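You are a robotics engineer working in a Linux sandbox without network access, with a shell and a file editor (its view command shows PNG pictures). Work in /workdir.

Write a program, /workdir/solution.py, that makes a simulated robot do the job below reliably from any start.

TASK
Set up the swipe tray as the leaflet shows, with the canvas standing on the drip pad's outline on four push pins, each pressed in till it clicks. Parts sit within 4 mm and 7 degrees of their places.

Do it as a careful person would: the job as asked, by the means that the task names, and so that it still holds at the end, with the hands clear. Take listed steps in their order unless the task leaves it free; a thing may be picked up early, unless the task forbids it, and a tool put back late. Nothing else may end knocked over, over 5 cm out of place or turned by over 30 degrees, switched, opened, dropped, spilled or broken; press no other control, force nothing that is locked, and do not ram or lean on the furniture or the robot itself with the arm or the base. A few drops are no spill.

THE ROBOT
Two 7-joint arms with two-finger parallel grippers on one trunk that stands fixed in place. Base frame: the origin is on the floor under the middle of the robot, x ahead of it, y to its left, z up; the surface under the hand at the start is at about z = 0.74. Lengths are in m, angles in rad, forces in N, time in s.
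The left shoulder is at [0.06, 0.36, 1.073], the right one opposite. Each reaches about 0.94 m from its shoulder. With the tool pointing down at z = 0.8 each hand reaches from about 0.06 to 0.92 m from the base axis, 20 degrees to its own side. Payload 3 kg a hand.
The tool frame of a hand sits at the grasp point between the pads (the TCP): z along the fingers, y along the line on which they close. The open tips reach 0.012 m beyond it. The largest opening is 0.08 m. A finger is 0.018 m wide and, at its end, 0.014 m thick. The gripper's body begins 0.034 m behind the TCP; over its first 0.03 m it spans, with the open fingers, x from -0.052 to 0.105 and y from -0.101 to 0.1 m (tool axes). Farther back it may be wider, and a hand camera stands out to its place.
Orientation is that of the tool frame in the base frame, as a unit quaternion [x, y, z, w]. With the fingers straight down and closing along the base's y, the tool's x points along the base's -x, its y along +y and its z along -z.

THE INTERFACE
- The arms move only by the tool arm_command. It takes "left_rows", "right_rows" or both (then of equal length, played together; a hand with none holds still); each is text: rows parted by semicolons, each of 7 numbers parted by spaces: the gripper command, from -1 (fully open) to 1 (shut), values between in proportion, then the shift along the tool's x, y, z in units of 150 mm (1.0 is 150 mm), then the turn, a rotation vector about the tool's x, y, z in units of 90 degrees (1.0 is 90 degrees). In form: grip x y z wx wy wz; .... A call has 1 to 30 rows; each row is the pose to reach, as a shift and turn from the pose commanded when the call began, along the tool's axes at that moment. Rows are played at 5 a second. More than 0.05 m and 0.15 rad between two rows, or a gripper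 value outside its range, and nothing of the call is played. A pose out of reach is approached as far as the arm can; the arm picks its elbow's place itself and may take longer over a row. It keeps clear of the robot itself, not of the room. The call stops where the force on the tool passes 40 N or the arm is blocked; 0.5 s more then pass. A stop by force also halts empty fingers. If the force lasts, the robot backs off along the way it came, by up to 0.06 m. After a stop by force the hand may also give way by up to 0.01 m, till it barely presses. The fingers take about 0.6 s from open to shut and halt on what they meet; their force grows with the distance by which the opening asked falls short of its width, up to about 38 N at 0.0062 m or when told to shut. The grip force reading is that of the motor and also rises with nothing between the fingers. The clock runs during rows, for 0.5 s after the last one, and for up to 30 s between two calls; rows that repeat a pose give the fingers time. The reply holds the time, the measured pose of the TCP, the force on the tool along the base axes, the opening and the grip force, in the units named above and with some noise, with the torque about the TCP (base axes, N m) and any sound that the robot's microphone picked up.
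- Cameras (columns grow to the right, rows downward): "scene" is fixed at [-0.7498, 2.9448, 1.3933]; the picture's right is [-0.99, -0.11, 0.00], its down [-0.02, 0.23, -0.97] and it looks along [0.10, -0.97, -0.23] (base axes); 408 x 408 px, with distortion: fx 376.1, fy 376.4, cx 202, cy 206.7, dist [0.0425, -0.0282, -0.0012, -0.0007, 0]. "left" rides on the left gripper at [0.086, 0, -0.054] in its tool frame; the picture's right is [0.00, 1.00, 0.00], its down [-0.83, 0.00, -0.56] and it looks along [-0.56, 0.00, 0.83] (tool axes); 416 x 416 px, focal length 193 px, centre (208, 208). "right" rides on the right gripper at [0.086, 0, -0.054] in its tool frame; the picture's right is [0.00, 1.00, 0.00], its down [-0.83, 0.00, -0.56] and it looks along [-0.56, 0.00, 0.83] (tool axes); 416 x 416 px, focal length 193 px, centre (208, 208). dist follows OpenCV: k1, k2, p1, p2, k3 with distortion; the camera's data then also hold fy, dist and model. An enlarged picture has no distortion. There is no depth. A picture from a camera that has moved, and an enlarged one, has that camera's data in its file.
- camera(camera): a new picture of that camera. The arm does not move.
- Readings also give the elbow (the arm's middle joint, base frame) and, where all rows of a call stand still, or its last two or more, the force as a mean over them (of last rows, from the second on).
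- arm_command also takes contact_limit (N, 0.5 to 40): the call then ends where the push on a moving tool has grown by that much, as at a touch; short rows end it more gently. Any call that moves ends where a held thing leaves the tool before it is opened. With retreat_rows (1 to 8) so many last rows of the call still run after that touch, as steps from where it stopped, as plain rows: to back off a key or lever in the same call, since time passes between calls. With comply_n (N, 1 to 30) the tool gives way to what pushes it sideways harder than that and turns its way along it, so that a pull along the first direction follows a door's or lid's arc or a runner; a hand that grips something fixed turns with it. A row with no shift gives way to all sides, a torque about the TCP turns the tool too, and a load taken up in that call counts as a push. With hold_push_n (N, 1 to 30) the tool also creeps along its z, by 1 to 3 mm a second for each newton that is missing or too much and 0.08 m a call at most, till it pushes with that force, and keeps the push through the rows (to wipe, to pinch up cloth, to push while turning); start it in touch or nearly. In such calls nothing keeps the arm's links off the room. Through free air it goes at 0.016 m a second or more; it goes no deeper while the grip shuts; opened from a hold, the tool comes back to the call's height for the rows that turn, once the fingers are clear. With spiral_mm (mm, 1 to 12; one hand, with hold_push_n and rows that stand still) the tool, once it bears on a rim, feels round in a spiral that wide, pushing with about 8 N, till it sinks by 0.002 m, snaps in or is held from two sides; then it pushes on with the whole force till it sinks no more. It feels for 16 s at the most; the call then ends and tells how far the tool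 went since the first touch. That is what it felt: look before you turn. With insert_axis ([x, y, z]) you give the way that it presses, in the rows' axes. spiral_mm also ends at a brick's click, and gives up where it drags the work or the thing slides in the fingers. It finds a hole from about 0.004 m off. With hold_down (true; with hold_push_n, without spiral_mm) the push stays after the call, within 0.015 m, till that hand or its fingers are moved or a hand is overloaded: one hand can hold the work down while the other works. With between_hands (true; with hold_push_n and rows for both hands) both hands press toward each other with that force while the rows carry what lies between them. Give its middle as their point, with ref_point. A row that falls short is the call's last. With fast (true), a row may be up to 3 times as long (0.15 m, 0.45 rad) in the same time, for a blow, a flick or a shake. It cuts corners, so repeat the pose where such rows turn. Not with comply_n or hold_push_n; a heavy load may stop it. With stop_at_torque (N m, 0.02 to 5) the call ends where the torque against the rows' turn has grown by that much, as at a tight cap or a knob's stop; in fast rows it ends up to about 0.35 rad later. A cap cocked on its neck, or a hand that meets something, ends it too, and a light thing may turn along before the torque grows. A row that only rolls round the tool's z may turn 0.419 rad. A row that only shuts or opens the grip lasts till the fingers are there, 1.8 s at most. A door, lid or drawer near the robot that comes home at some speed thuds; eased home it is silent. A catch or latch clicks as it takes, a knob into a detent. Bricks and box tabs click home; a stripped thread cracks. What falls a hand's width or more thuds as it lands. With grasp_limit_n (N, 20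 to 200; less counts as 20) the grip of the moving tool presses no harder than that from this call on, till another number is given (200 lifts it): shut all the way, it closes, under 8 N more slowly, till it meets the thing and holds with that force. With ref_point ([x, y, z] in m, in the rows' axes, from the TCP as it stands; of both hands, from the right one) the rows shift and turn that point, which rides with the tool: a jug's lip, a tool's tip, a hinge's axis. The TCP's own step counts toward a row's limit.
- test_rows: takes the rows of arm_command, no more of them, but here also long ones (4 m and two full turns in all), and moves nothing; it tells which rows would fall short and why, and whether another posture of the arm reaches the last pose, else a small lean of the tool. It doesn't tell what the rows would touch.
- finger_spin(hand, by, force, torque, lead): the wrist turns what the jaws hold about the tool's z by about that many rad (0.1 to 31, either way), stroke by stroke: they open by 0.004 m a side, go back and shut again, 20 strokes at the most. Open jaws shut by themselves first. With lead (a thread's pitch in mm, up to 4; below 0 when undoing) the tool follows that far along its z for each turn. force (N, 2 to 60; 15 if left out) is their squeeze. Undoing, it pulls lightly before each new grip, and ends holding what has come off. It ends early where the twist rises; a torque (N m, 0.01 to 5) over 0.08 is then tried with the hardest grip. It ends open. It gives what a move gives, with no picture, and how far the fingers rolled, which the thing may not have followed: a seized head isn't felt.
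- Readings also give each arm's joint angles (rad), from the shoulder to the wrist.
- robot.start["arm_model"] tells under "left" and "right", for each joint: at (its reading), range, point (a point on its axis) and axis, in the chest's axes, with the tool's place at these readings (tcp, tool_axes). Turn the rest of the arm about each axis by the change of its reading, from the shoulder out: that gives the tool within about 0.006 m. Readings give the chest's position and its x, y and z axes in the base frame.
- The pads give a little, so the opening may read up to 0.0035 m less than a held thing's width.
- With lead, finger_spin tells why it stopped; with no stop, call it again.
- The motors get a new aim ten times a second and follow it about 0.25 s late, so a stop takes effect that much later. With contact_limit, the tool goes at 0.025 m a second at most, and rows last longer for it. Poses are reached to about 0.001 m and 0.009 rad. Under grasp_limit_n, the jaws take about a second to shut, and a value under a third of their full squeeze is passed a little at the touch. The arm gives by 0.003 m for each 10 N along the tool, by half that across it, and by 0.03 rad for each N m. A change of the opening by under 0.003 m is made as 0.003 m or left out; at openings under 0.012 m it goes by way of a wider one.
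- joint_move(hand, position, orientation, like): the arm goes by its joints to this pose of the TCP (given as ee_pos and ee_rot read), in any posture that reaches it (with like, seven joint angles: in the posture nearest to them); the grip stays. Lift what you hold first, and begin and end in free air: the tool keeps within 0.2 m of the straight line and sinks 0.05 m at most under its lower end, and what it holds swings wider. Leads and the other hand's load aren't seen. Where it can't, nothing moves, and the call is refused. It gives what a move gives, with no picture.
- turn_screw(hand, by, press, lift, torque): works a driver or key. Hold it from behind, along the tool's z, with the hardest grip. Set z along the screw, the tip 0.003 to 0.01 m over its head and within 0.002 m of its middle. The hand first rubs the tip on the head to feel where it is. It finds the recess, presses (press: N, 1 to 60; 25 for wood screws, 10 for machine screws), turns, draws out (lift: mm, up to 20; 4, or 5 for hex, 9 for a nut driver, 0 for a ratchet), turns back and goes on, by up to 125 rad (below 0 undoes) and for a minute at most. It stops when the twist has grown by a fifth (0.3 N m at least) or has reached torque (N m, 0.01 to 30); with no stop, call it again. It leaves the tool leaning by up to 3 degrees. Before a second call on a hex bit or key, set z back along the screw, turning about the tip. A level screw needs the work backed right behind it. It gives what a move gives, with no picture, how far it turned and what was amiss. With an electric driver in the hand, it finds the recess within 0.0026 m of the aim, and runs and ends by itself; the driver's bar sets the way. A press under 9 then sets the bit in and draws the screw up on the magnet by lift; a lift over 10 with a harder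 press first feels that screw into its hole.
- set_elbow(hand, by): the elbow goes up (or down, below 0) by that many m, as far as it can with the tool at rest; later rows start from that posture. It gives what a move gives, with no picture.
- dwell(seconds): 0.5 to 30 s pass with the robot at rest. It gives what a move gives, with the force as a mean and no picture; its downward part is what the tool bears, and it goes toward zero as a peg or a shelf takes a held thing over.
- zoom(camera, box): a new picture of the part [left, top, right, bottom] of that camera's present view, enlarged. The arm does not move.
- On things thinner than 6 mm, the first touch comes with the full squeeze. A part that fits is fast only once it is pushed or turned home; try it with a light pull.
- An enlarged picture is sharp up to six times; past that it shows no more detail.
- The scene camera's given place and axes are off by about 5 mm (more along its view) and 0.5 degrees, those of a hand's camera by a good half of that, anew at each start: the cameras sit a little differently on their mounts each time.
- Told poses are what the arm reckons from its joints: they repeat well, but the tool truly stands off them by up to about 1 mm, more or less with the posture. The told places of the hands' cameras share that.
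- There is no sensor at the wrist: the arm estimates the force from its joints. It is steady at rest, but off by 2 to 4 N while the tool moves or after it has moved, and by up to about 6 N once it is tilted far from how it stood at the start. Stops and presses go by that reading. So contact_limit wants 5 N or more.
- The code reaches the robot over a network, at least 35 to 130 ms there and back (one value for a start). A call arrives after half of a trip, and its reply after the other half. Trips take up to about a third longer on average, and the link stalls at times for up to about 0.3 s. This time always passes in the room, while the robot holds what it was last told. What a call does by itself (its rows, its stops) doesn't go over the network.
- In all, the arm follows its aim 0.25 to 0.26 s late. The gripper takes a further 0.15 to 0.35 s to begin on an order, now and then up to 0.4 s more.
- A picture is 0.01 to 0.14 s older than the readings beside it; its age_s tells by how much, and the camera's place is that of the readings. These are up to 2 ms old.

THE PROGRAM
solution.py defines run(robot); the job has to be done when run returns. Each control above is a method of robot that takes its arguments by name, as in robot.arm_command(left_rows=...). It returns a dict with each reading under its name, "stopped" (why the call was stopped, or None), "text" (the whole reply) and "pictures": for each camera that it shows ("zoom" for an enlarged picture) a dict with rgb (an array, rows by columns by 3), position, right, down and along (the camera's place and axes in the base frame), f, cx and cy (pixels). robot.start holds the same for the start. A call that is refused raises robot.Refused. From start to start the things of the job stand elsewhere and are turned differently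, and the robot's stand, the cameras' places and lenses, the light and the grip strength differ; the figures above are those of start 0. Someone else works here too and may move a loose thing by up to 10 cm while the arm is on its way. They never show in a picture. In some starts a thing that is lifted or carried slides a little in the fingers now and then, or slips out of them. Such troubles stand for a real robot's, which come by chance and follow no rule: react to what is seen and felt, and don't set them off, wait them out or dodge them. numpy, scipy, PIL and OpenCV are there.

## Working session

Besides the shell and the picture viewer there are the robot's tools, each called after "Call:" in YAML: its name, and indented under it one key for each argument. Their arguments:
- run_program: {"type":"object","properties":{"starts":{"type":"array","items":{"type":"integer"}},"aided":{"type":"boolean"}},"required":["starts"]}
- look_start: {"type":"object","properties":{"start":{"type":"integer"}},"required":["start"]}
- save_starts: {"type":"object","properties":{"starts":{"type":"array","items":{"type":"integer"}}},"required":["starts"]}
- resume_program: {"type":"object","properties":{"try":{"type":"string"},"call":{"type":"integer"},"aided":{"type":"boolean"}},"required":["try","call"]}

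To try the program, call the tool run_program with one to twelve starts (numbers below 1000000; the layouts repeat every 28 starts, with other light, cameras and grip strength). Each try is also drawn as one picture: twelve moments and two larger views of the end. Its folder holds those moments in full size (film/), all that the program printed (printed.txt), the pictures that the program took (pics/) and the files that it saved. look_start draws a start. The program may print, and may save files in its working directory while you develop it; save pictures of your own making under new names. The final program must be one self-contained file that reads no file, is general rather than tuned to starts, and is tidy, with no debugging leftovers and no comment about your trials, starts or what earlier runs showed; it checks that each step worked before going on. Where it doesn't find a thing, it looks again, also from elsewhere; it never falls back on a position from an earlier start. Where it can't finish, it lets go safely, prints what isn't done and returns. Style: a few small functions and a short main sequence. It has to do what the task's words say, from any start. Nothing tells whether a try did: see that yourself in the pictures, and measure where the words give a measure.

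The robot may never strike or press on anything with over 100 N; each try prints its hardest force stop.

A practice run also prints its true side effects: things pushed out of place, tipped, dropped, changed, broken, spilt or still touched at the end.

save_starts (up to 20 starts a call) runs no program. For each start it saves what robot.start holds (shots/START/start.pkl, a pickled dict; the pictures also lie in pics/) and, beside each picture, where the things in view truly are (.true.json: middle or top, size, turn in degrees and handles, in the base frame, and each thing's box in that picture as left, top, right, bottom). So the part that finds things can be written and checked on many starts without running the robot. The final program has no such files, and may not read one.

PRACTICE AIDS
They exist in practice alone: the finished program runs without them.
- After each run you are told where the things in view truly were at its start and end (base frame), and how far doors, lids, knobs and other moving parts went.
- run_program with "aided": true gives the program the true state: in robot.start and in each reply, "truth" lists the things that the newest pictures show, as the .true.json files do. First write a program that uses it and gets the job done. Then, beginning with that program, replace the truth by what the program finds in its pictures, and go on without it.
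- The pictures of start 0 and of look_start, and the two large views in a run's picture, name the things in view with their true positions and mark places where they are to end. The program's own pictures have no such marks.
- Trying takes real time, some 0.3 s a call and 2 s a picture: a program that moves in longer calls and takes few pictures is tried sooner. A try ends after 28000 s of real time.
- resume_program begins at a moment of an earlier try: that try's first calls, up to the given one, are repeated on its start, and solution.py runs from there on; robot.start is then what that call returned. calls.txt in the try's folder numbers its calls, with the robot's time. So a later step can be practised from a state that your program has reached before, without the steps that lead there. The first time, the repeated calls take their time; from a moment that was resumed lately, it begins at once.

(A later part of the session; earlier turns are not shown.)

```bash
cd /workdir && cat dev/p4_arm.py dev/p4b_ground.py dev/p5_things.py
```

```text
# ---------------------------------------------------------------- the arms

HIGH_POSTURE = np.array([0, 0, 0, 1.9, 0, 1.2, 0])


class Chain:
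    """The kinematics of one arm, for many postures at once."""

    def __init__(self, model, chest):
        self.zero = np.array(model["at"])
        self.low, self.high = np.array(model["range"]).T
        self.low[3] = 0.55
        self.points = np.array(model["point"]) + chest
        self.axes = unit(model["axis"])
        axes = Rotation.from_matrix(np.array(model["tool_axes"]).T).as_matrix()
        self.tool = pose(np.array(model["tcp"]) + chest, axes)

    def forward(self, postures):
        """The tool's poses, and a point on each joint's axis with that axis."""
        frame = np.tile(np.eye(4), (len(postures), 1, 1))
        points, axes = [], []
        for point, axis, by in zip(self.points, self.axes, (postures - self.zero).T):
            points.append(frame[:, :3, :3] @ point + frame[:, :3, 3])
            axes.append(frame[:, :3, :3] @ axis)
            cross = np.cross(np.eye(3), axis)
            joint = np.tile(np.eye(4), (len(postures), 1, 1))
            joint[:, :3, :3] += np.sin(by)[:, None, None] * cross + (1 - np.cos(by))[:, None, None] * (cross @ cross)
            joint[:, :3, 3] = point - joint[:, :3, :3] @ point
            frame = frame @ joint
        return frame @ self.tool, np.stack(points, 1), np.stack(axes, 1)

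    def solve(self, goals, seeds, steps=40):
        """Postures for the goal poses, found from the seeds, and whether each reaches its goal."""
        postures = np.array(seeds, float)
        middle, half = (self.low + self.high) / 2, (self.high - self.low) / 2
        for left in range(steps, -1, -1):
            tools, points, axes = self.forward(postures)
            spin = Rotation.from_matrix(goals[..., :3, :3] @ tools[:, :3, :3].transpose(0, 2, 1)).as_rotvec()
            error = np.concatenate([goals[..., :3, 3] - tools[:, :3, 3], 0.3 * spin], 1)
            if not left:
                return postures, np.linalg.norm(error, axis=1) < 0.001
            jacobian = np.concatenate([np.cross(axes, tools[:, None, :3, 3] - points), 0.3 * axes], 2)
            ease = -0.25 * ((postures - middle) / half) ** 7 * (left > 3)
            error -= np.einsum("nji,nj->ni", jacobian, ease)
            weights = np.linalg.solve(jacobian.transpose(0, 2, 1) @ jacobian + 2e-4 * np.eye(6), error[..., None])
            change = (jacobian @ weights)[..., 0] + ease
            change /= np.maximum(1, np.abs(change).max(1, keepdims=True) / 0.35)
            postures = np.clip(postures + change, self.low + 0.08, self.high - 0.08)


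class Arm:
    """One arm with its gripper and camera, moved in base coordinates."""

    def __init__(self, robot, side):
        self.robot, self.side, self.sign = robot, side, 1 if side == "left" else -1
        self.chain = Chain(robot.start["arm_model"][side], np.array(robot.start["chest position"]))
        self.mount, self.balance = np.eye(4), 1
        self.opening = 0.08
        self.held = self.hold = self.dropped = None
        self.clicked = False
        self.read(robot.start)
        self.camera = inverse(self.tool) @ View(robot.start["pictures"][side], self.mount).told

    def read(self, reply):
        self.clicked |= "snap" in reply["text"] or "click" in reply["text"]
        axes = Rotation.from_quat(reply[self.side + "_ee_rot"]).as_matrix()
        self.tool = pose(reply[self.side + "_ee_pos"], axes)
        self.width = reply[self.side + "_grip_width"]
        self.force = np.array(reply[self.side + "_wrist_force"])
        self.posture = np.array(reply[self.side + "_joint angles"])
        if self.held:
            self.held.frame = self.tool @ self.hold
            if self.width < 0.002 or "left the tool" in reply["text"]:
                note('SLIP', self.held.name, self.held.frame, self.tool)
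                self.dropped, self.held = self.held, None
                raise Trouble(f"the {self.dropped.name} has slipped out")
        return reply["stopped"]

    def rows(self, poses, openings=None):
        openings = [self.opening] * len(poses) if openings is None else openings
        scale = np.repeat([0.15, np.pi / 2], 3)
        rows = [[1 - opening / 0.04, *(untwist(inverse(self.tool) @ frame) / scale)]
                for frame, opening in zip(poses, openings)]
        return "; ".join(" ".join(f"{value:.5f}" for value in row) for row in rows)

    def play(self, poses, openings=None, **options):
        """Run through the poses; tells why the arm was stopped, if it was."""
        openings = [self.opening] * len(poses) if openings is None else openings
        for first in range(0, len(poses), 30):
            part = slice(first, first + 30)
            rows = self.rows(poses[part], openings[part])
            self.opening = openings[part][-1]
            stopped = self.read(self.robot.arm_command(**{self.side + "_rows": rows}, **options))
            if stopped:
                return stopped
        return None

    def move(self, goal, step=0.04, **options):
        return self.play(between(self.tool, goal, step), **options)

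    def grip(self, opening, **options):
        self.play([self.tool], [opening], **options)
        return self.width

    def take(self, thing, frame):
        """Note that a thing rides in the fingers, now at that frame."""
        self.held, self.hold, thing.frame = thing, inverse(self.tool) @ frame, frame

    def swing(self, goal, posture, halvings=2):
        """Go by the joints to a pose in that posture; a way that is refused is tried in halves."""
        quaternion = Rotation.from_matrix(goal[:3, :3]).as_quat()
        try:
            self.read(self.robot.joint_move(hand=self.side, position=goal[:3, 3].tolist(),
                                            orientation=quaternion.tolist(), like=posture.tolist()))
        except self.robot.Refused:
            if not halvings:
                return self.reach(goal, metres=0.02)
            half = (self.posture + posture) / 2
            self.swing(self.chain.forward(half[None])[0][0], half, halvings - 1)
            self.swing(goal, posture, halvings - 1)

    def zoom(self, point, radius):
        """An enlarged picture of a ball round a point."""
        local = apply(inverse(self.tool @ self.camera @ self.mount), point)
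        depth = max(local[2], 0.02)
        half = int(np.clip(193 * radius * np.linalg.norm(local) / depth ** 2, 35, 208))
        u, v = np.clip(208 + 193 * local[:2] / depth, half, 416 - half).astype(int).tolist()
        reply = self.robot.zoom(camera=self.side, box=[u - half, v - half, u + half, v + half])
        view = View(reply["pictures"]["zoom"], self.mount, self.balance)
        view.hide_hand(self.tool, self.width)
        return view

    def aimed(self, point, distance, yaw, lean):
        """The tool's pose that sees a point clear of the fingers, the line of sight leaning by lean."""
        axes = turn(Z, yaw) @ turn(Y, 17 - lean) @ DOWN
        sight = turn(Z, yaw) @ turn(Y, -lean) @ -Z
        return pose(point - distance * sight - axes @ self.camera[:3, 3], axes)

    def postures(self, goals, ground):
        """The easiest posture for each goal and its cost, which is endless where there is none."""
        seeds = np.array([self.posture] + [[0, 0, 0, 2, 0, 1, roll] for roll in (-2.6, -0.8, 1)])
        found, reached = self.chain.solve(np.repeat(goals, len(seeds), 0), np.tile(seeds, (len(goals), 1)))
        strain = (2 * found - self.chain.low - self.chain.high) / (self.chain.high - self.chain.low)
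        costs = 2 * (strain ** 12).sum(1) + 0.3 * (found[:, [2, 4]] ** 2).sum(1) ** 0.5
        costs += 0.1 * np.linalg.norm(found - self.posture, axis=1)
        costs = np.where(reached & ground.clears(self.links(found), 8, 0.008), costs, np.inf).reshape(len(goals), -1)
        return found.reshape(len(goals), -1, 7)[np.arange(len(goals)), costs.argmin(1)], costs.min(1)

    def links(self, postures):
        """Points round the forearm and the wrist."""
        joints = self.chain.forward(postures)[1]
        centres = np.linspace(joints[:, 3], joints[:, 4], 6, axis=1)
        ball = 0.07 * unit(grid(*[(-1, 0, 1)] * 3))
        return (centres[:, :, None] + ball).reshape(len(postures), -1, 3)

    def bulk(self):
        """Points all over the hand and what it holds."""
        load = apply(self.hold, self.held.model.shell) if self.held else np.zeros((0, 3))
        return np.concatenate([*hand_points(round(self.width, 2)), load])

    def go(self, goals, ground, efforts=0):
        """Travel to the handiest of the goals."""
        goals = np.array(goals)
        postures, costs = self.postures(goals, ground)
        costs = np.where(ground.clears(carried(goals, self.bulk()), 2, 0), costs + efforts, np.inf)
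        if not np.isfinite(costs.min()):
            raise OutOfReach(f"the {self.side} arm does not reach that far")
        self.travel(goals[costs.argmin()], postures[costs.argmin()], ground)

    def crossing(self, ends, postures, ground):
        """The two ends of a way, raised until the arm can swing between them over all things; None if it cannot."""
        ends, postures = np.array(ends), np.array(postures)
        for level in ends[:, 2, 3].min() + mm(0, 20, 45, 80, 130, 190, 260, 340):
            raised = np.array([shifted(end, max(level - end[2, 3], 0) * Z) for end in ends])
            found, reached = self.chain.solve(raised, postures)
            reached &= raised[:, 2, 3] > ends[:, 2, 3]
            ends[reached], postures[reached] = raised[reached], found[reached]
            way = np.linspace(*postures, 40)
            swept = np.concatenate([carried(self.chain.forward(way)[0], self.bulk()), self.links(way)], 1)
            if ground.clears(swept, 16, 0.016).all():
                return ends, postures[1]
        return None

    def travel(self, goal, posture, ground):
        """Go to the goal over the top of all things: up, across by the joints, and down."""
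        for halts in ([], [HIGH_POSTURE]):
            postures = np.array([self.posture, *halts, posture])
            ends = [self.tool, *self.chain.forward(postures)[0][1:-1], goal]
            legs = [self.crossing(ends[k:k + 2], postures[k:k + 2], ground) for k in range(len(ends) - 1)]
            if all(legs):
                break
        else:
            raise OutOfReach(f"the {self.side} arm finds no free way")
        for (start, end), posture in legs:
            self.reach(start, metres=0.02)
            self.swing(end, posture)
        self.reach(goal)

    def skimming(self, tools, ground):
        """The heights at which these poses let the hand and its load pass closely over all things."""
        points = carried(tools, self.bulk())
        return tools[:, 2, 3] + (ground.height(points, 8) - points[..., 2]).max(1) + 0.008 + self.held.model.radius / 10

    def hovering(self, tool, ground):
        return shifted(tool, (self.skimming(tool[None], ground)[0] - tool[2, 3]) * Z)

    def low_way(self, goal, posture, ground, via):
        """The harm that a fall could do on a low way by a via point, and the way's poses and rough postures."""
        corners = np.array([self.tool[:3, 3], via, goal[:3, 3]])
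        marks = np.r_[0, np.cumsum(np.linalg.norm(np.diff(corners, axis=0), axis=1) + 1e-6)]
        spins = Rotation.from_matrix(self.chain.forward(np.linspace(self.posture, posture, 11))[0][:, :3, :3])
        count = int(max(marks[-1] / 0.01, 160 * (spins[:-1].inv() * spins[1:]).magnitude().max())) + 2
        postures = np.linspace(self.posture, posture, count)
        tools = self.chain.forward(postures)[0]
        tools[0], tools[-1] = self.tool, goal
        tools[:, :3, 3] = np.transpose([np.interp(np.linspace(0, marks[-1], count), marks, along) for along in corners.T])
        ramps = 0.008 * np.maximum(np.abs(np.arange(count) - np.arange(count)[:, None]) - 1, 0)
        tools[:, 2, 3] = (self.skimming(tools, ground) - ramps).max(1)
        load = carried(tools @ self.hold, self.held.model.hull)
        falls = load[..., 2].min(1) - ground.height(load).mean(1)
        brink = np.exp(-np.maximum(load[..., 0].mean(1) - ground.edge, 0) / 0.06)
        return np.sum((falls + 0.01) ** 2 * (1 + 5 * brink)) + 0.01 * marks[-1], tools, postures

    def carry(self, goal, posture, ground):
        """Take the load to just above its goal, low over the table and away from its edge, where a fall does least."""
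        start, way = self.tool[:3, 3], goal[:3, 3] - self.tool[:3, 3]
        vias = [start + part * way + aside * unit(np.cross(way, Z))
                for part, aside in grid((0.2, 0.5, 0.8), mm(*range(-160, 161, 40)))]
        hover = self.hovering(goal, ground)
        for _, tools, postures in sorted((self.low_way(goal, posture, ground, via) for via in vias), key=lambda w: w[0])[:8]:
            postures, reached = self.chain.solve(tools, postures, steps=15)
            if reached.all() and ground.clears(self.links(postures), 8, 0.008).all():
                self.reach(tools[0])
                halts = [tools[0], *tools[2:-1:2], tools[-1], hover]
                note('carry', len(tools), np.array([tools[:, 2, 3].min(), tools[:, 2, 3].max(), goal[2, 3], hover[2, 3]]))
                if self.play([row for pair in zip(halts, halts[1:]) for row in between(*pair, degrees=8.4)]):
                    raise Trouble(f"the {self.side} hand has met something on its way")
                break
        if apart(self.tool, hover, 0.01, 5):
            note('carry by joints', self.tool, hover)
            self.travel(hover, posture, ground)

    def reach(self, goal, metres=0.003, **options):
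        """Move straight to the goal, which has to be reached."""
        for _ in range(2):
            if apart(self.tool, goal, 0.002, 0.9) and self.move(goal, **options):
                break
        if apart(self.tool, goal, metres, 750 * metres):
            raise Trouble(f"the {self.side} hand was held up")


# ---------------------------------------------------------------- room to move

@functools.cache
def hand_points(opening):
    fingers, body = hand_blocks(opening)
    return skin_of(fingers, 0.004), skin_of(body, 0.01)


def carried(frames, points):
    return points @ frames[:, :3, :3].transpose(0, 2, 1) + frames[:, None, :3, 3]


def opening_for(width, margin):
    return np.minimum(width + (1.5 * margin + 4) / 1000, 0.08)


class Ground:
    """A map of the height of all things, in cells of 1 mm, widened by several margins (mm)."""
    CORNER, SIZE = np.array([0.0, -1.0]), np.array([1300, 2000])

    def __init__(self, things, table, edge):
        self.table, self.edge, heights = table, edge, np.full(self.SIZE, table, np.float32)
        for thing in things:
            points = apply(thing.frame, thing.model.skin).astype(np.float32)
            np.maximum.at(heights, self.cells(points), points[:, 2])
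        self.layers = {}
        for margin in range(1, 17):
            shape = cv2.MORPH_RECT if margin % 2 else cv2.MORPH_CROSS
            heights = cv2.dilate(heights, cv2.getStructuringElement(shape, (3, 3)))
            if margin in (2, 4, 8, 16):
                self.layers[margin] = heights

    def cells(self, points):
        cells = np.clip(((points[..., :2] - self.CORNER) * 1000).astype(int), 0, self.SIZE - 1)
        return cells[..., 0], cells[..., 1]

    def height(self, points, margin=2):
        return self.layers[margin][self.cells(points)]

    def clears(self, points, margin, above):
        return (points[..., 2] > self.height(points, margin) + above).all(-1)

    def room(self, tools, widths):
        """For each pose of a hand round a thing that wide: the margin left to its fingers, 0 if none."""
        fingers, body = hand_points(0)
        sides = np.sign(fingers[:, 1:2]) / 2
        room = np.zeros(len(tools), int)
        for trying in np.array_split(np.arange(len(tools)), len(tools) // 500 + 1):
            for margin in (2, 4, 8):
                spread = opening_for(widths[trying], margin)[:, None] * tools[trying, :3, 1]
                trying = trying[self.clears(carried(tools[trying], fingers) + sides * spread[:, None], margin, 0.0015)]
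                trying = trying[self.clears(carried(tools[trying], body), 2 * margin, margin / 500)]
                room[trying] = margin
        return room


# ---------------------------------------------------------------- the things of the job
# The board's frame has its origin in the middle of the pad's outline, with the wells toward +x.

TABLE, BOARD_TOP, TRAY_FLOOR, TABLE_EDGE = -12.8, -3.8, -0.8, -150
PAINTS = {"white": (190, 190, 190), "copper": (148, 82, 42), "teal": (18, 85, 108),
          "navy": (21, 30, 58), "umber": (56, 38, 24), "yellow": (190, 167, 10)}
WELLS = {colour: (143.5, 150 - 60 * k) for k, colour in enumerate(PAINTS)}
SLOT, TUBE = (0, 158), (0, -158)
CARD_HOLDER, STYLUS_HOLDER = (190, -265), (188, -361)
SOCKETS = [(168, y) for y in (234, 281, 328, 375)]
HOLES = [(x, y) for x in (-86.5, 86.5) for y in (-61, 61)]

OUTLINE = (rectangle((-81.1, 81.1), (-107.1, 107.1), 0), line_of(dark), 0.0022)
PAD = Model([Block((-90, 90), (-130, 130), (-1, 0))], marks=[OUTLINE])
BOARD = Model(
    [Block((-107, 223), (-410, 410), (TABLE, BOARD_TOP)), Block((-97, 183), (-190, 190), (BOARD_TOP, TRAY_FLOOR)),
     Block((-92, 92), (-130, 130), (TRAY_FLOOR, 0)),
     *[Block((x - 2, x + 2), (-190, 190), (0, 12)) for x in (-95, 181)],
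     *[Block((-97, 183), (y - 2, y + 2), (0, 12)) for y in (-188, 188)],
     Block((-40, 40), (152.5, 163.5), (0, 22)), Lathe((0, 10), (45, 10), at=TUBE),
     Block((181, 197), (-292, -238), (BOARD_TOP, 12)), Lathe((BOARD_TOP, 10), (41, 10), at=STYLUS_HOLDER),
     *[Lathe((0, 21.5), (14, 21.5), (14, 24.3), (0, 24.3), at=well) for well in WELLS.values()],
     *[Lathe((BOARD_TOP, 12.7), (9, 12.7), at=socket) for socket in SOCKETS]],
    marks=[OUTLINE, (rectangle((-92.5, 92.5), (-130, 130), 0), edge_of(bluish), 0),
           (rectangle((-107, 223), (-410, 410), BOARD_TOP, 0.016), edge_of(wooden), 0),
           (joined(*[ring(0.0229, 0.014, 16, mm(*well)) for well in WELLS.values()]), line_of(bright), 0.002)])
HOLE = Model([Block((-5, 5), (-5, 5), (-1, 0))], marks=[(ring(0.005, 0, 32), line_of(dark), 0.001)])
LEAFLET = Model([Ridge((-152, 42), (-212, 212), (0, 266))], marks=[
    (polygon(mm((-147, -210, 0), (-147, 210, 0), (0, 210, 265), (0, -210, 265)), 0.016), edge_of(bright), 0)])
LIMITS = Model([Block((-400, 400), (y - 2, y + 2), (699, 700)) for y in (-780, 900)])


class Part(Model):
    """A model of something to be handled.

    It rests on a level floor at its tilts, the handiest first, or stands at its perches on the board, and it is
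    to end on one of its seats. Its loose grasps only serve to get it out of a tight place. A sighting that
    scores above sure is taken without looking further."""

    def __init__(self, *looks, tint, tilts, grasps, loose=(), perches=(), seats=(), round=True, squeeze=200, sure=0.55):
        super().__init__(*looks)
        self.tint, self.tilts, self.round, self.squeeze = tint, tilts, round, squeeze
        self.perches, self.seats, self.sure = perches, seats, sure
        self.attitudes = np.concatenate([self.resting(tilt, 20 if self.radius < 0.04 else 10) for tilt in tilts])
        self.spins = np.array(turned(np.eye(4), range(0, 360, 15) if round else [0]))
        self.grasps, self.widths, self.efforts = map(np.array, zip(*[self.centred(*grasp) for grasp in [*grasps, *loose]]))
        self.firm = np.arange(len(self.grasps)) < len(grasps)

    def resting(self, tilt, step):
        """The part's frames at rest on the origin with that tilt, in every direction."""
        axes = turn(Y, tilt)
        frame = pose(-np.min(self.skin @ axes[2]) * Z, axes)
        return np.array(turned(frame, [0] if self.round and tilt % 180 == 0 else range(0, 360, step)))

    def pitched(self, degrees):
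        """The easiest firm grasps that lie at this angle to the part's axis, and their width."""
        chosen = self.firm & (np.abs(self.grasps[:, 2, 2] + np.cos(np.radians(degrees))) < 0.001)
        chosen &= self.efforts == self.efforts[chosen].min()
        return self.grasps[chosen], self.widths[chosen].max()

    def centred(self, tool, effort):
        """A grasp set midway on what lies between its pads, with the width of that."""
        x, y, z = apply(inverse(tool), self.skin).T
        y = y[(np.abs(x) < 0.009) & (np.abs(y) < 0.04) & (z > -0.008) & (z < 0.011)]
        return tool @ pose((y.min() + y.max()) / 2 * Y), np.ptp(y), effort


class Thing:
    """Something on the table, by its model and its frame."""

    def __init__(self, name, model, frame):
        self.name, self.model, self.frame = name, model, frame

    @property
    def place(self):
        return self.frame[:3, 3]

    @property
    def tilt(self):
        return angle(self.frame[:3, 2], Z)


def grasps_at(points, pitches, backs, rolls=(0,), yaw=0, effort=0):
    """Tool poses on points of a part with their effort: pitched, rolled, and drawn back by some mm."""
    return [(pose(mm(*point), turn(Z, yaw) @ turn(Y, pitch) @ DOWN @ turn(Z, roll)) @ pose(mm(0, 0, -back)),
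             effort + (back / 12) ** 2 + (back / 11) ** 6)
            for point, pitch, back, roll in itertools.product(points, pitches, backs, rolls)]


def along_z(*heights):
    return [(0, 0, height) for height in heights]


def spares_point(tool):
    """Whether the pads of a hand that grips a pin stay off its point."""
    x, y, z = apply(inverse(tool), mm(0, 0, -21.5))
    return abs(x) > 0.012 or abs(y) < 0.011 or z > 0.014


SIDEWAYS = (-120, -105, -90, -75, -60, 60, 75, 90, 105, 120)
PIN_HEAD = ((-11.5, 12.35), (-9.65, 12.35), (-6, 6), (3.5, 6), (7.4, 11.05), (10.35, 11.05), (11.5, 0.2))
PIN = Part([Lathe(*PIN_HEAD), Lathe((-21.5, 0.1), (-18, 1.1), (-11, 1.1))], edge_of(green), tint=green,
           tilts=(41, 94, 180), perches=[pose(mm(*socket, 20.5)) for socket in SOCKETS],
           grasps=grasps_at(along_z(8.9), (0, -5, 5, *range(10, 131, 10), *range(-130, 0, 10)), (0, 6.5))
           + grasps_at(along_z(-10.5), range(90, 271, 10), (4, 7.5), effort=0.5),
           loose=[grasp for grasp in grasps_at(along_z(0, -8, 8), SIDEWAYS, (7, 10.3, 14.2, 16.7), range(-75, 91, 15))
                  if spares_point(grasp[0])])
CARD = Part([Rounded((-2, 2), (-32.5, 32.5), (22.5, 34.7), radius=2), Block((-0.6, 0.6), (-35, 35), (-38, 21))],
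            edge_of(red), tint=red, tilts=(88,), round=False, seats=turned(pose(mm(*SLOT, 38)), (-90, 90)),
            perches=[slot @ pose(mm(0, along, 0)) for along in sorted(range(-66, 67, 6), key=abs)
                     for slot in (pose(mm(*CARD_HOLDER, BOARD_TOP + 38)), pose(mm(*SLOT, 38), turn(Z, 90)))],
            grasps=grasps_at([(0, y, 29) for y in (0, -20, 20)], (0, *range(-45, 46, 10)), (0,), (0, 180), yaw=90)
            + grasps_at(along_z(29), (*range(30, 131, 10), *range(-130, -29, 10)), (5, 8.5, 10, 11, 12.5), (0, 180),
                        effort=5))
STYLUS = Part([Lathe((-65, 1), (-50, 4.35), (47.7, 4.35), (54.2, 1.4), (57, 1.4), (58, 3), (61, 4), (64, 2.6), (65, 0.2))],
              edge_of(purple), tint=purple, tilts=(90,), perches=[pose(mm(*STYLUS_HOLDER, 61.2))],
              seats=[pose(mm(*TUBE, 65))],
              grasps=grasps_at(along_z(35, 15), range(-90, 91, 10), (0, 9.5)),
              loose=grasps_at(along_z(40, 20, 0, -20, -40), SIDEWAYS, (5, 9.5, 10.8)))


def pot_model(paint, well):
    tint = painted(np.float32(paint))

    def cue(inner, middle, outer):
        return np.maximum(0.6 * (tint(inner) - tint(outer)), any_edge(inner, middle, outer))

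    return Part([Lathe((-22.5, 17.7), (18, 23.2), (18.1, 25), (22.4, 25), (22.5, 22.2))], cue,
                tint=tint, tilts=(0, 80, 180), squeeze=20, sure=0.78,
                seats=[pose(mm(*well, TRAY_FLOOR + 22.5))], grasps=grasps_at(along_z(20), range(0, 360, 10), (0, 5)),
                loose=grasps_at(along_z(0), range(0, 360, 20), (5, 11, 16)) + grasps_at(along_z(20, -15), SIDEWAYS, (11, 16))
                + grasps_at(along_z(0), (-100, -90, -80, 80, 90, 100), (5, 13, 20), (90,)))


POTS = {f"{colour} pot": pot_model(paint, WELLS[colour]) for colour, paint in PAINTS.items()}
TRAY_PARTS = {**POTS, "card": CARD, "stylus": STYLUS}


@functools.cache
def canvas_model(pinned):
    """The canvas with pins in these holes. Its z axis points out of its back, its x axis along its length."""
    pins = [Lathe(*np.add(PIN_HEAD, (20, 0)), at=hole) for hole in pinned]
    solids = [Block((-101.5, 101.5), (-76, 76), (-8.5, 8.5)), *pins]
    walls = [*[Block((-101.5, 101.5), ys, (-8.5, 8.5)) for ys in ((-76, -50), (50, 76))],
             *[Block(xs, (-76, 76), (-8.5, 8.5)) for xs in ((-101.5, -75.5), (75.5, 101.5))],
             Block((-101.5, 101.5), (-76, 76), (-8.5, -6.5)), *pins]
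    marks = [(rectangle((-96.5, 96.5), (-71, 71), 8.5), edge_of(wooden), 0),
             (rectangle((-75.5, 75.5), (-50, 50), 8.5, 0.004), edge_of(bluish), 0),
             *[(ring(0.005, 0.0085, 12, mm(*hole)), line_of(dark), 0.001) for hole in HOLES if hole not in pinned]]
    grasps = grasps_at(grid((-88.5, 88.5), (0, -20, 20), (0,)), (0,), (8,), (0, 180), yaw=90, effort=0.3)
    grasps += grasps_at(grid((0, -40, 40), (-63, 63), (0,)), (0,), (8,), (0, 180))
    part = Part(solids, any_edge, marks, walls, tint=lambda rgb: 1 - np.abs(wooden(rgb)), round=False, grasps=grasps,
                tilts=(0, 180) if len(pinned) == len(HOLES) else (0,), sure=0.35)
    part.widths += 0.004
    return part


def fingertips():
    """The edges of the two open finger pads that the hand's own camera sees."""
    edges = [((8.8, 41.5, 10.25), (8.8, 47.5, 10.25), Z), ((8.8, 49.4, -3), (8.8, 49.4, 8), Y),
             ((-8.8, 41.5, -4.8), (-8.8, 46.5, -4.8), -Z), ((-8.8, 40.1, -3.5), (-8.8, 40.1, 0.5), -Y)]
    lines = [(np.linspace(mm(*start), mm(*end), 6) * mirror, np.tile(np.cross(out * mirror, X), (6, 1)))
             for start, end, out in edges for mirror in ([1, 1, 1], [1, -1, 1])]
    return Model([Block((-9, 9), (-50, 50), (-5, 10))], marks=[(joined(*lines), edge_of(dark), 0)])


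FINGERTIPS = fingertips()


def solve_mount(pad, views, tool, fingers):
    """The true place of a camera on its mount, the pad's frame and the misfit, from views of the pad and the fingers."""
    mount = np.eye(4)
    for reach in mm(12, 8, 5, 3, 2, 1.5):
        found = []
        for view in views + [fingers]:
            view.frame = view.told @ mount
            if view is fingers:
                points, normals, offsets, weights = observe(FINGERTIPS, tool, view, min(reach, 0.008))
                moves, weights = np.zeros((len(points), 6)), 400 * weights
            else:
                points, normals, offsets, weights = observe(PAD, pad, view, reach)
                moves = levers(points, normals, pad)
            turns = levers(points, normals, view.frame) @ np.kron(np.eye(2), view.frame[:3, :3])
            found.append((np.c_[-turns, moves], offsets, weights))
        rows, offsets, weights = joined(*found)
        change = robust_solve(rows, offsets, weights, max(reach, 0.003), np.r_[FREE, LEVEL])
        mount, pad = mount @ twist(change[:6]), nudged(pad, change[6:])
    return mount, pad, np.sqrt(np.average((offsets - rows @ change) ** 2, weights=weights + 1e-9))
```

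```bash
cd /workdir && cat dev/p6_scene.py
```

```text
# ---------------------------------------------------------------- finding things

STANDPOINTS = ((0, 5), (-60, 25), (50, 25), (-20, 35), (-100, 20))
ZONES = [(75, -300), (75, 0), (75, 300)]
FAR_ZONES = [(75, -600), (75, 600), (-225, -300), (-225, 0), (-225, 300)]


class Scene:
    """The two arms and what is known of the table: the board, the leaflets, loose parts and parts that are set."""

    def __init__(self, robot):
        self.arms = self.left, self.right = Arm(robot, "left"), Arm(robot, "right")
        self.board = Thing("board", BOARD, pose((0.48, 0, 0.753)))
        self.leaflets, self.loose, self.set = [], [], []
        self.pinned, self.unclicked = (), []
        self.empty, self.spurned, self.awkward = [], [], []
        self.zones = {"canvas": ZONES[2], "pin": ZONES[2], **dict.fromkeys(TRAY_PARTS, ZONES[0])}
        self.focus, self.touched = None, False
        self.clutter = 0.27

    def missing(self):
        """The name, model and number of the parts that are still to be found."""
        parts = [("canvas", canvas_model(self.pinned), 1), ("pin", PIN, len(HOLES) - len(self.pinned)),
                 *[(name, model, 1) for name, model in TRAY_PARTS.items()]]
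        return [(name, model, count - len(self.named(name))) for name, model, count in parts
                if count > len(self.named(name))]

    def lose(self, thing):
        """Forget where a part is, all but the zone in which to look for it first."""
        for things in (self.loose, self.set):
            if thing in things and not self.holder(thing):
                things.remove(thing)
                x, y, _ = 1000 * apply(inverse(self.board.frame), thing.place)
                self.zones[thing.name] = (75 if x > -50 else -50, 150 * round(y / 150))

    def named(self, name):
        return [thing for thing in self.loose + self.set if thing.name == name]

    def find(self, name):
        if not self.named(name):
            raise Trouble(f"the {name} is not to be found")
        return self.named(name)[0]

    def feet(self):
        """The places of the pins that sit in the canvas."""
        return [apply(canvas.frame, mm(*hole, 20)) for canvas in self.named("canvas") for hole in self.pinned]

    def finish(self, thing):
        if thing in self.loose:
            self.loose.remove(thing)
            self.set.append(thing)

    def at(self, x, y, z=0):
        return apply(self.board.frame, mm(x, y, z))

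    def move_board(self, frame):
        for thing in self.standing():
            if apply(thing.frame, thing.model.hull)[:, 2].min() > self.at(0, 0, TABLE + 5)[2]:
                thing.frame = frame @ inverse(self.board.frame) @ thing.frame
        self.board.frame = frame

    def holder(self, thing):
        return next((arm for arm in self.arms if arm.held is thing), None)

    def standing(self):
        return [thing for thing in self.loose + self.set if not self.holder(thing)]

    def floor(self, things=(), clutter=0):
        limits = Thing("limits", LIMITS, self.board.frame)
        edge, _, table = self.at(TABLE_EDGE, 0, TABLE)
        return Ground([self.board, limits, *self.leaflets, *things], table + clutter, edge)

    def ground(self):
        """The map of all things, raised to the clutter's height while they are not known."""
        return self.floor(self.standing(), self.clutter)

    def arms_for(self, thing):
        """Both arms, the nearer one first."""
        return self.arms if apply(inverse(self.board.frame), thing.place)[1] > -0.12 else self.arms[::-1]

    def other(self, arm):
        return self.right if arm is self.left else self.left

    def park(self, arm):
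        """Put an arm out of the way, where its camera has the board in view."""
        goals = [arm.aimed(self.at(30, 0, 60), 0.65, -arm.sign * yaw, 52) for yaw in (70, 60, 80)]
        if all(apart(arm.tool, goal, 0.06, 9) for goal in goals):
            arm.go(goals, self.ground(), np.arange(3))

    def use(self, arm):
        """Make way for an arm; gives the ground for it to move over."""
        self.park(self.other(arm))
        return self.ground()

    def watch(self, arm, point, radius):
        """A picture of a place near an arm, taken by the other one."""
        view = self.other(arm).zoom(point, radius)
        view.trust = 3
        view.hide_hand(arm.tool, arm.width)
        view.hide(apply(arm.tool, hand_blocks(0)[1][-1].surface(0.03)))
        view.hide(arm.links(arm.posture[None])[0])
        return view

    def mask(self, view, spared=()):
        """Hide in a view the things whose place is known."""
        for thing in self.leaflets + self.loose + self.set:
            if thing not in spared:
                view.hide(apply(thing.frame, thing.model.hull))
        return view


def glance(scene, arm, point, radius, distance, standpoint):
    """A picture of a place from a standpoint (yaw, lean), or from the nearest that the arm can take."""
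    arm = scene.other(arm) if arm.held and arm.held.name == "canvas" else arm
    offers = grid((0, -20, 20, -45, 45), (0, 12)) + standpoint
    goals = [arm.aimed(point, distance, arm.sign * yaw, lean) for yaw, lean in offers]
    arm.go(goals, scene.use(arm), np.abs(offers - standpoint).sum(1) / 10)
    return arm.zoom(point, radius)


def seek_board(old, view):
    """The board's frame in a view, however far it has been moved, and its agreement."""
    starts = search(BOARD, turned(old, range(-15, 16, 3)), cube(8, 20, 0), [view], 0.006)[:4]
    fits = [slide(BOARD, start, view, (8, 5, 3)) for start in [old] + starts]
    note('board', *best_of(fits), fits[0][1], best_of(fits)[0][:3, 3] - old[:3, 3], views=[view], model=BOARD)
    return best_of(fits)


def spot_board(scene):
    """The board's rough frame, from far."""
    for standpoint in STANDPOINTS:
        view = scene.mask(glance(scene, scene.left, scene.at(50, 0), 0.35, 0.5, standpoint))
        frame, agreement = seek_board(scene.board.frame, view)
        if agreement > 0.45:
            return frame
    raise Trouble("the swipe board is not to be seen")


def follow_board(scene):
    """Measure the board's place anew; what lies on it has gone along."""
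    scene.move_board(spot_board(scene))
    views = [scene.mask(glance(scene, arm, scene.at(50, 0), 0.2, 0.36, (-45, 25))) for arm in scene.arms]
    frame, agreement = fit(BOARD, scene.board.frame, views, (5, 3, 2, 1.5), LEVEL)
    note('board anew', frame, agreement, frame[:3, 3] - scene.board.place, views=views, model=BOARD)
    scene.move_board(frame)


def oversee(scene, arm):
    """Have the parked arm check that the board is in its place; None if it is not seen there.

    Otherwise gives its view, set right by the board, of what the other arm holds, if that is large enough to tell."""
    board, wide = scene.board.frame, scene.mask(scene.watch(arm, scene.at(50, 0), 0.33))
    frame, agreement = seek_board(board, wide)
    if agreement < 0.4 or apart(frame, board, 0.005, 1):
        return None
    if arm.held.model.radius < 0.04:
        return []
    view = scene.watch(arm, arm.held.place, arm.held.model.radius + 0.012)
    view.frame = board @ inverse(fit(BOARD, frame, [wide], (3, 2.5, 2, 1.5))[0]) @ view.frame
    return [view]


def find_leaflets(scene):
    """Put the leaflets that stand behind the board on the map."""
    for standpoint in ((0, 35), (-20, 35), (15, 40)):
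        view = glance(scene, scene.left, scene.at(380, 200, 80), 1, 0.56, standpoint)
        frames = [turned(pose(scene.at(x, y, TABLE)), range(-20, 21, 2)) for x, y in ((430, 0), (580, 480))]
        fits = [best_of(slide(LEAFLET, start, view, (12, 8, 6))
                        for start in search(LEAFLET, options, cube(8, 18, 0), [view], 0.008)) for options in frames]
        for frame, agreement in fits: note('leaflet', frame, agreement, views=[view], model=LEAFLET)
        scene.leaflets = [Thing("leaflet", LEAFLET, frame) for frame, agreement in fits if agreement > 0.5]
        if fits[0][1] > 0.6:
            scene.clutter = min(scene.clutter, 0.13)
            return
    raise Trouble("the leaflet is not to be seen")


def calibrate(scene, arm):
    """Find how an arm's camera sits on its mount; gives the frame in which it then sees the pad."""
    for yaw in (0, 20, -20):
        views = [glance(scene, arm, scene.board.place, 0.15, distance, (yaw + by, lean))
                 for distance, by, lean in ((0.36, 0, 0), (0.3, -70, 38), (0.3, 50, 33))]
        arm.go([pose(scene.at(0, 0, 160), turn(Y, 40) @ DOWN)], scene.floor())
        fingers = arm.zoom(arm.tool[:3, 3], 0.06)
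        fingers.free[:] = 1
        mount, pad, misfit = solve_mount(scene.board.frame, views, arm.tool, fingers)
        note('cal', untwist(mount), pad, misfit * 1000, views=views + [fingers], model=PAD)
        if misfit < 0.0012:
            white = np.nanmedian([view.colours(apply(pad, cube(20, 3, 0))) for view in views], (0, 1))
            arm.mount, arm.balance = mount, arm.balance * white.mean() / white
            return pad
    raise Trouble(f"the {arm.side} camera could not be set by the pad")


def sightings(scene, model, views, centre):
    """The frames at which a model seems to rest in the views of a zone, with their scores."""
    slack = max(0.003, model.radius / 14)
    spots = centre + cube(1200 * slack, int(0.22 / slack), 0)
    spots[:, 2] = scene.floor([thing for thing in scene.standing() if thing.name == "canvas"]).height(spots)
    middle = np.mean(model.attitudes[:, 2, 3]) * Z
    tints = np.sort(np.nan_to_num([model.tint(view.colours(spots + middle, 1.5)) for view in views]), 0)[-2:]
    x, y, z = apply(inverse(scene.board.frame), spots).T
    keep = (tints[0] > 0.2) & (z < (0.042 if model.radius < 0.1 else 0.01))
    weights = np.sqrt(tints.mean(0)[keep]) * np.where((np.abs(y) < 0.19) & (x > 0.1) & (x < 0.18), 0.7, 1)[keep]
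    spots = spots[keep]
    tiles = np.round((spots - centre)[:, :2] / (36 * slack)) @ [1, 100]
    found = []
    for tile, attitude in itertools.product(np.unique(tiles), model.attitudes):
        places = spots[tiles == tile]
        table = scores(model, shifted(attitude, places.mean(0)), places - places.mean(0), views, slack)
        table *= weights[tiles == tile]
        found += [(shifted(attitude, places[k]), table[k]) for k in np.argsort(-table)[:30]]
    for frame in [scene.board.frame @ home for home in (*model.perches, *model.seats)]:
        tint = np.nan_to_num([model.tint(view.colours(frame[:3, 3] + cube(4, 1), 1)) for view in views]).max(1)
        weight = np.sqrt(max(np.sort(tint)[-2], 0))
        found.append((frame, weight * (scores(model, frame, cube(1.5, 1), views, slack).max() + 0.05)))
    return found


def near(frame, places):
    return sum(np.linalg.norm(frame[:3, 3] - place) < 0.02 for place in places)


def distinct(scene, model, found, known):
    """The best sighting of each place that no known part takes, the best first; places that have disappointed count less."""
    taken = [thing.place for thing in known] + scene.feet() * (model is PIN)
    found = [(frame, score * 0.8 ** near(frame, scene.empty)) for frame, score in found if not near(frame, taken)]
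    peaks = []
    for frame, score in sorted(found, key=lambda entry: -entry[1]):
        if score > 0.2 and all(np.linalg.norm(frame[:3, 3] - other[:3, 3]) > 1.05 * model.radius for other, _ in peaks):
            peaks.append((frame, score))
    return peaks


def zone_views(scene, zone, standpoints):
    """Pictures of a zone of the table, from those of the standpoints that an arm can take."""
    arm, views = scene.right if zone[1] < 0 else scene.left, []
    for standpoint in standpoints:
        with contextlib.suppress(OutOfReach):
            views.append(scene.mask(glance(scene, arm, scene.at(*zone), 0.3, 0.46, standpoint), scene.named("canvas")))
    note('survey', zone, scene.board.frame, views=views)
    return views


def borne_out(scene, thing):
    with contextlib.suppress(Trouble):
        return bool(inspect(scene, thing))


def seek(scene, name, model, count, pictures):
    """Look for so many parts of a kind, from their likeliest zone outward. Doubtful sightings get a close look."""
    likely, found, things = scene.zones[name], [], []
    looks = [(zone, STANDPOINTS[:3]) for zone in sorted({likely, *ZONES}, key=lambda zone: math.dist(zone, likely))]
    looks += [(likely, STANDPOINTS[2:]), *[(zone, STANDPOINTS[:3]) for zone in FAR_ZONES]]
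    for number, (zone, standpoints) in enumerate(looks):
        if len(pictures(zone, standpoints)) > 1:
            found += sightings(scene, model, pictures(zone, standpoints), scene.at(*zone))
        least = model.sure * (0.85 - 0.05 * number if number > 1 else 1)
        for frame, score in distinct(scene, model, found, things)[:count - len(things) + 3]:
            thing = Thing(name, model, frame)
            if score > least: note('found', name, number, frame, score)
            if score > model.sure or score > least and borne_out(scene, thing):
                things.append(thing)
            if len(things) == count:
                return things
    return things


def survey(scene):
    """Find the missing parts; the canvas first, as others may lie on it."""
    pictures, things = functools.cache(functools.partial(zone_views, scene)), []
    for name, model, count in scene.missing():
        (scene.loose if name == "canvas" else things).extend(seek(scene, name, model, count, pictures))
    scene.loose += things
    scene.clutter = 0
```

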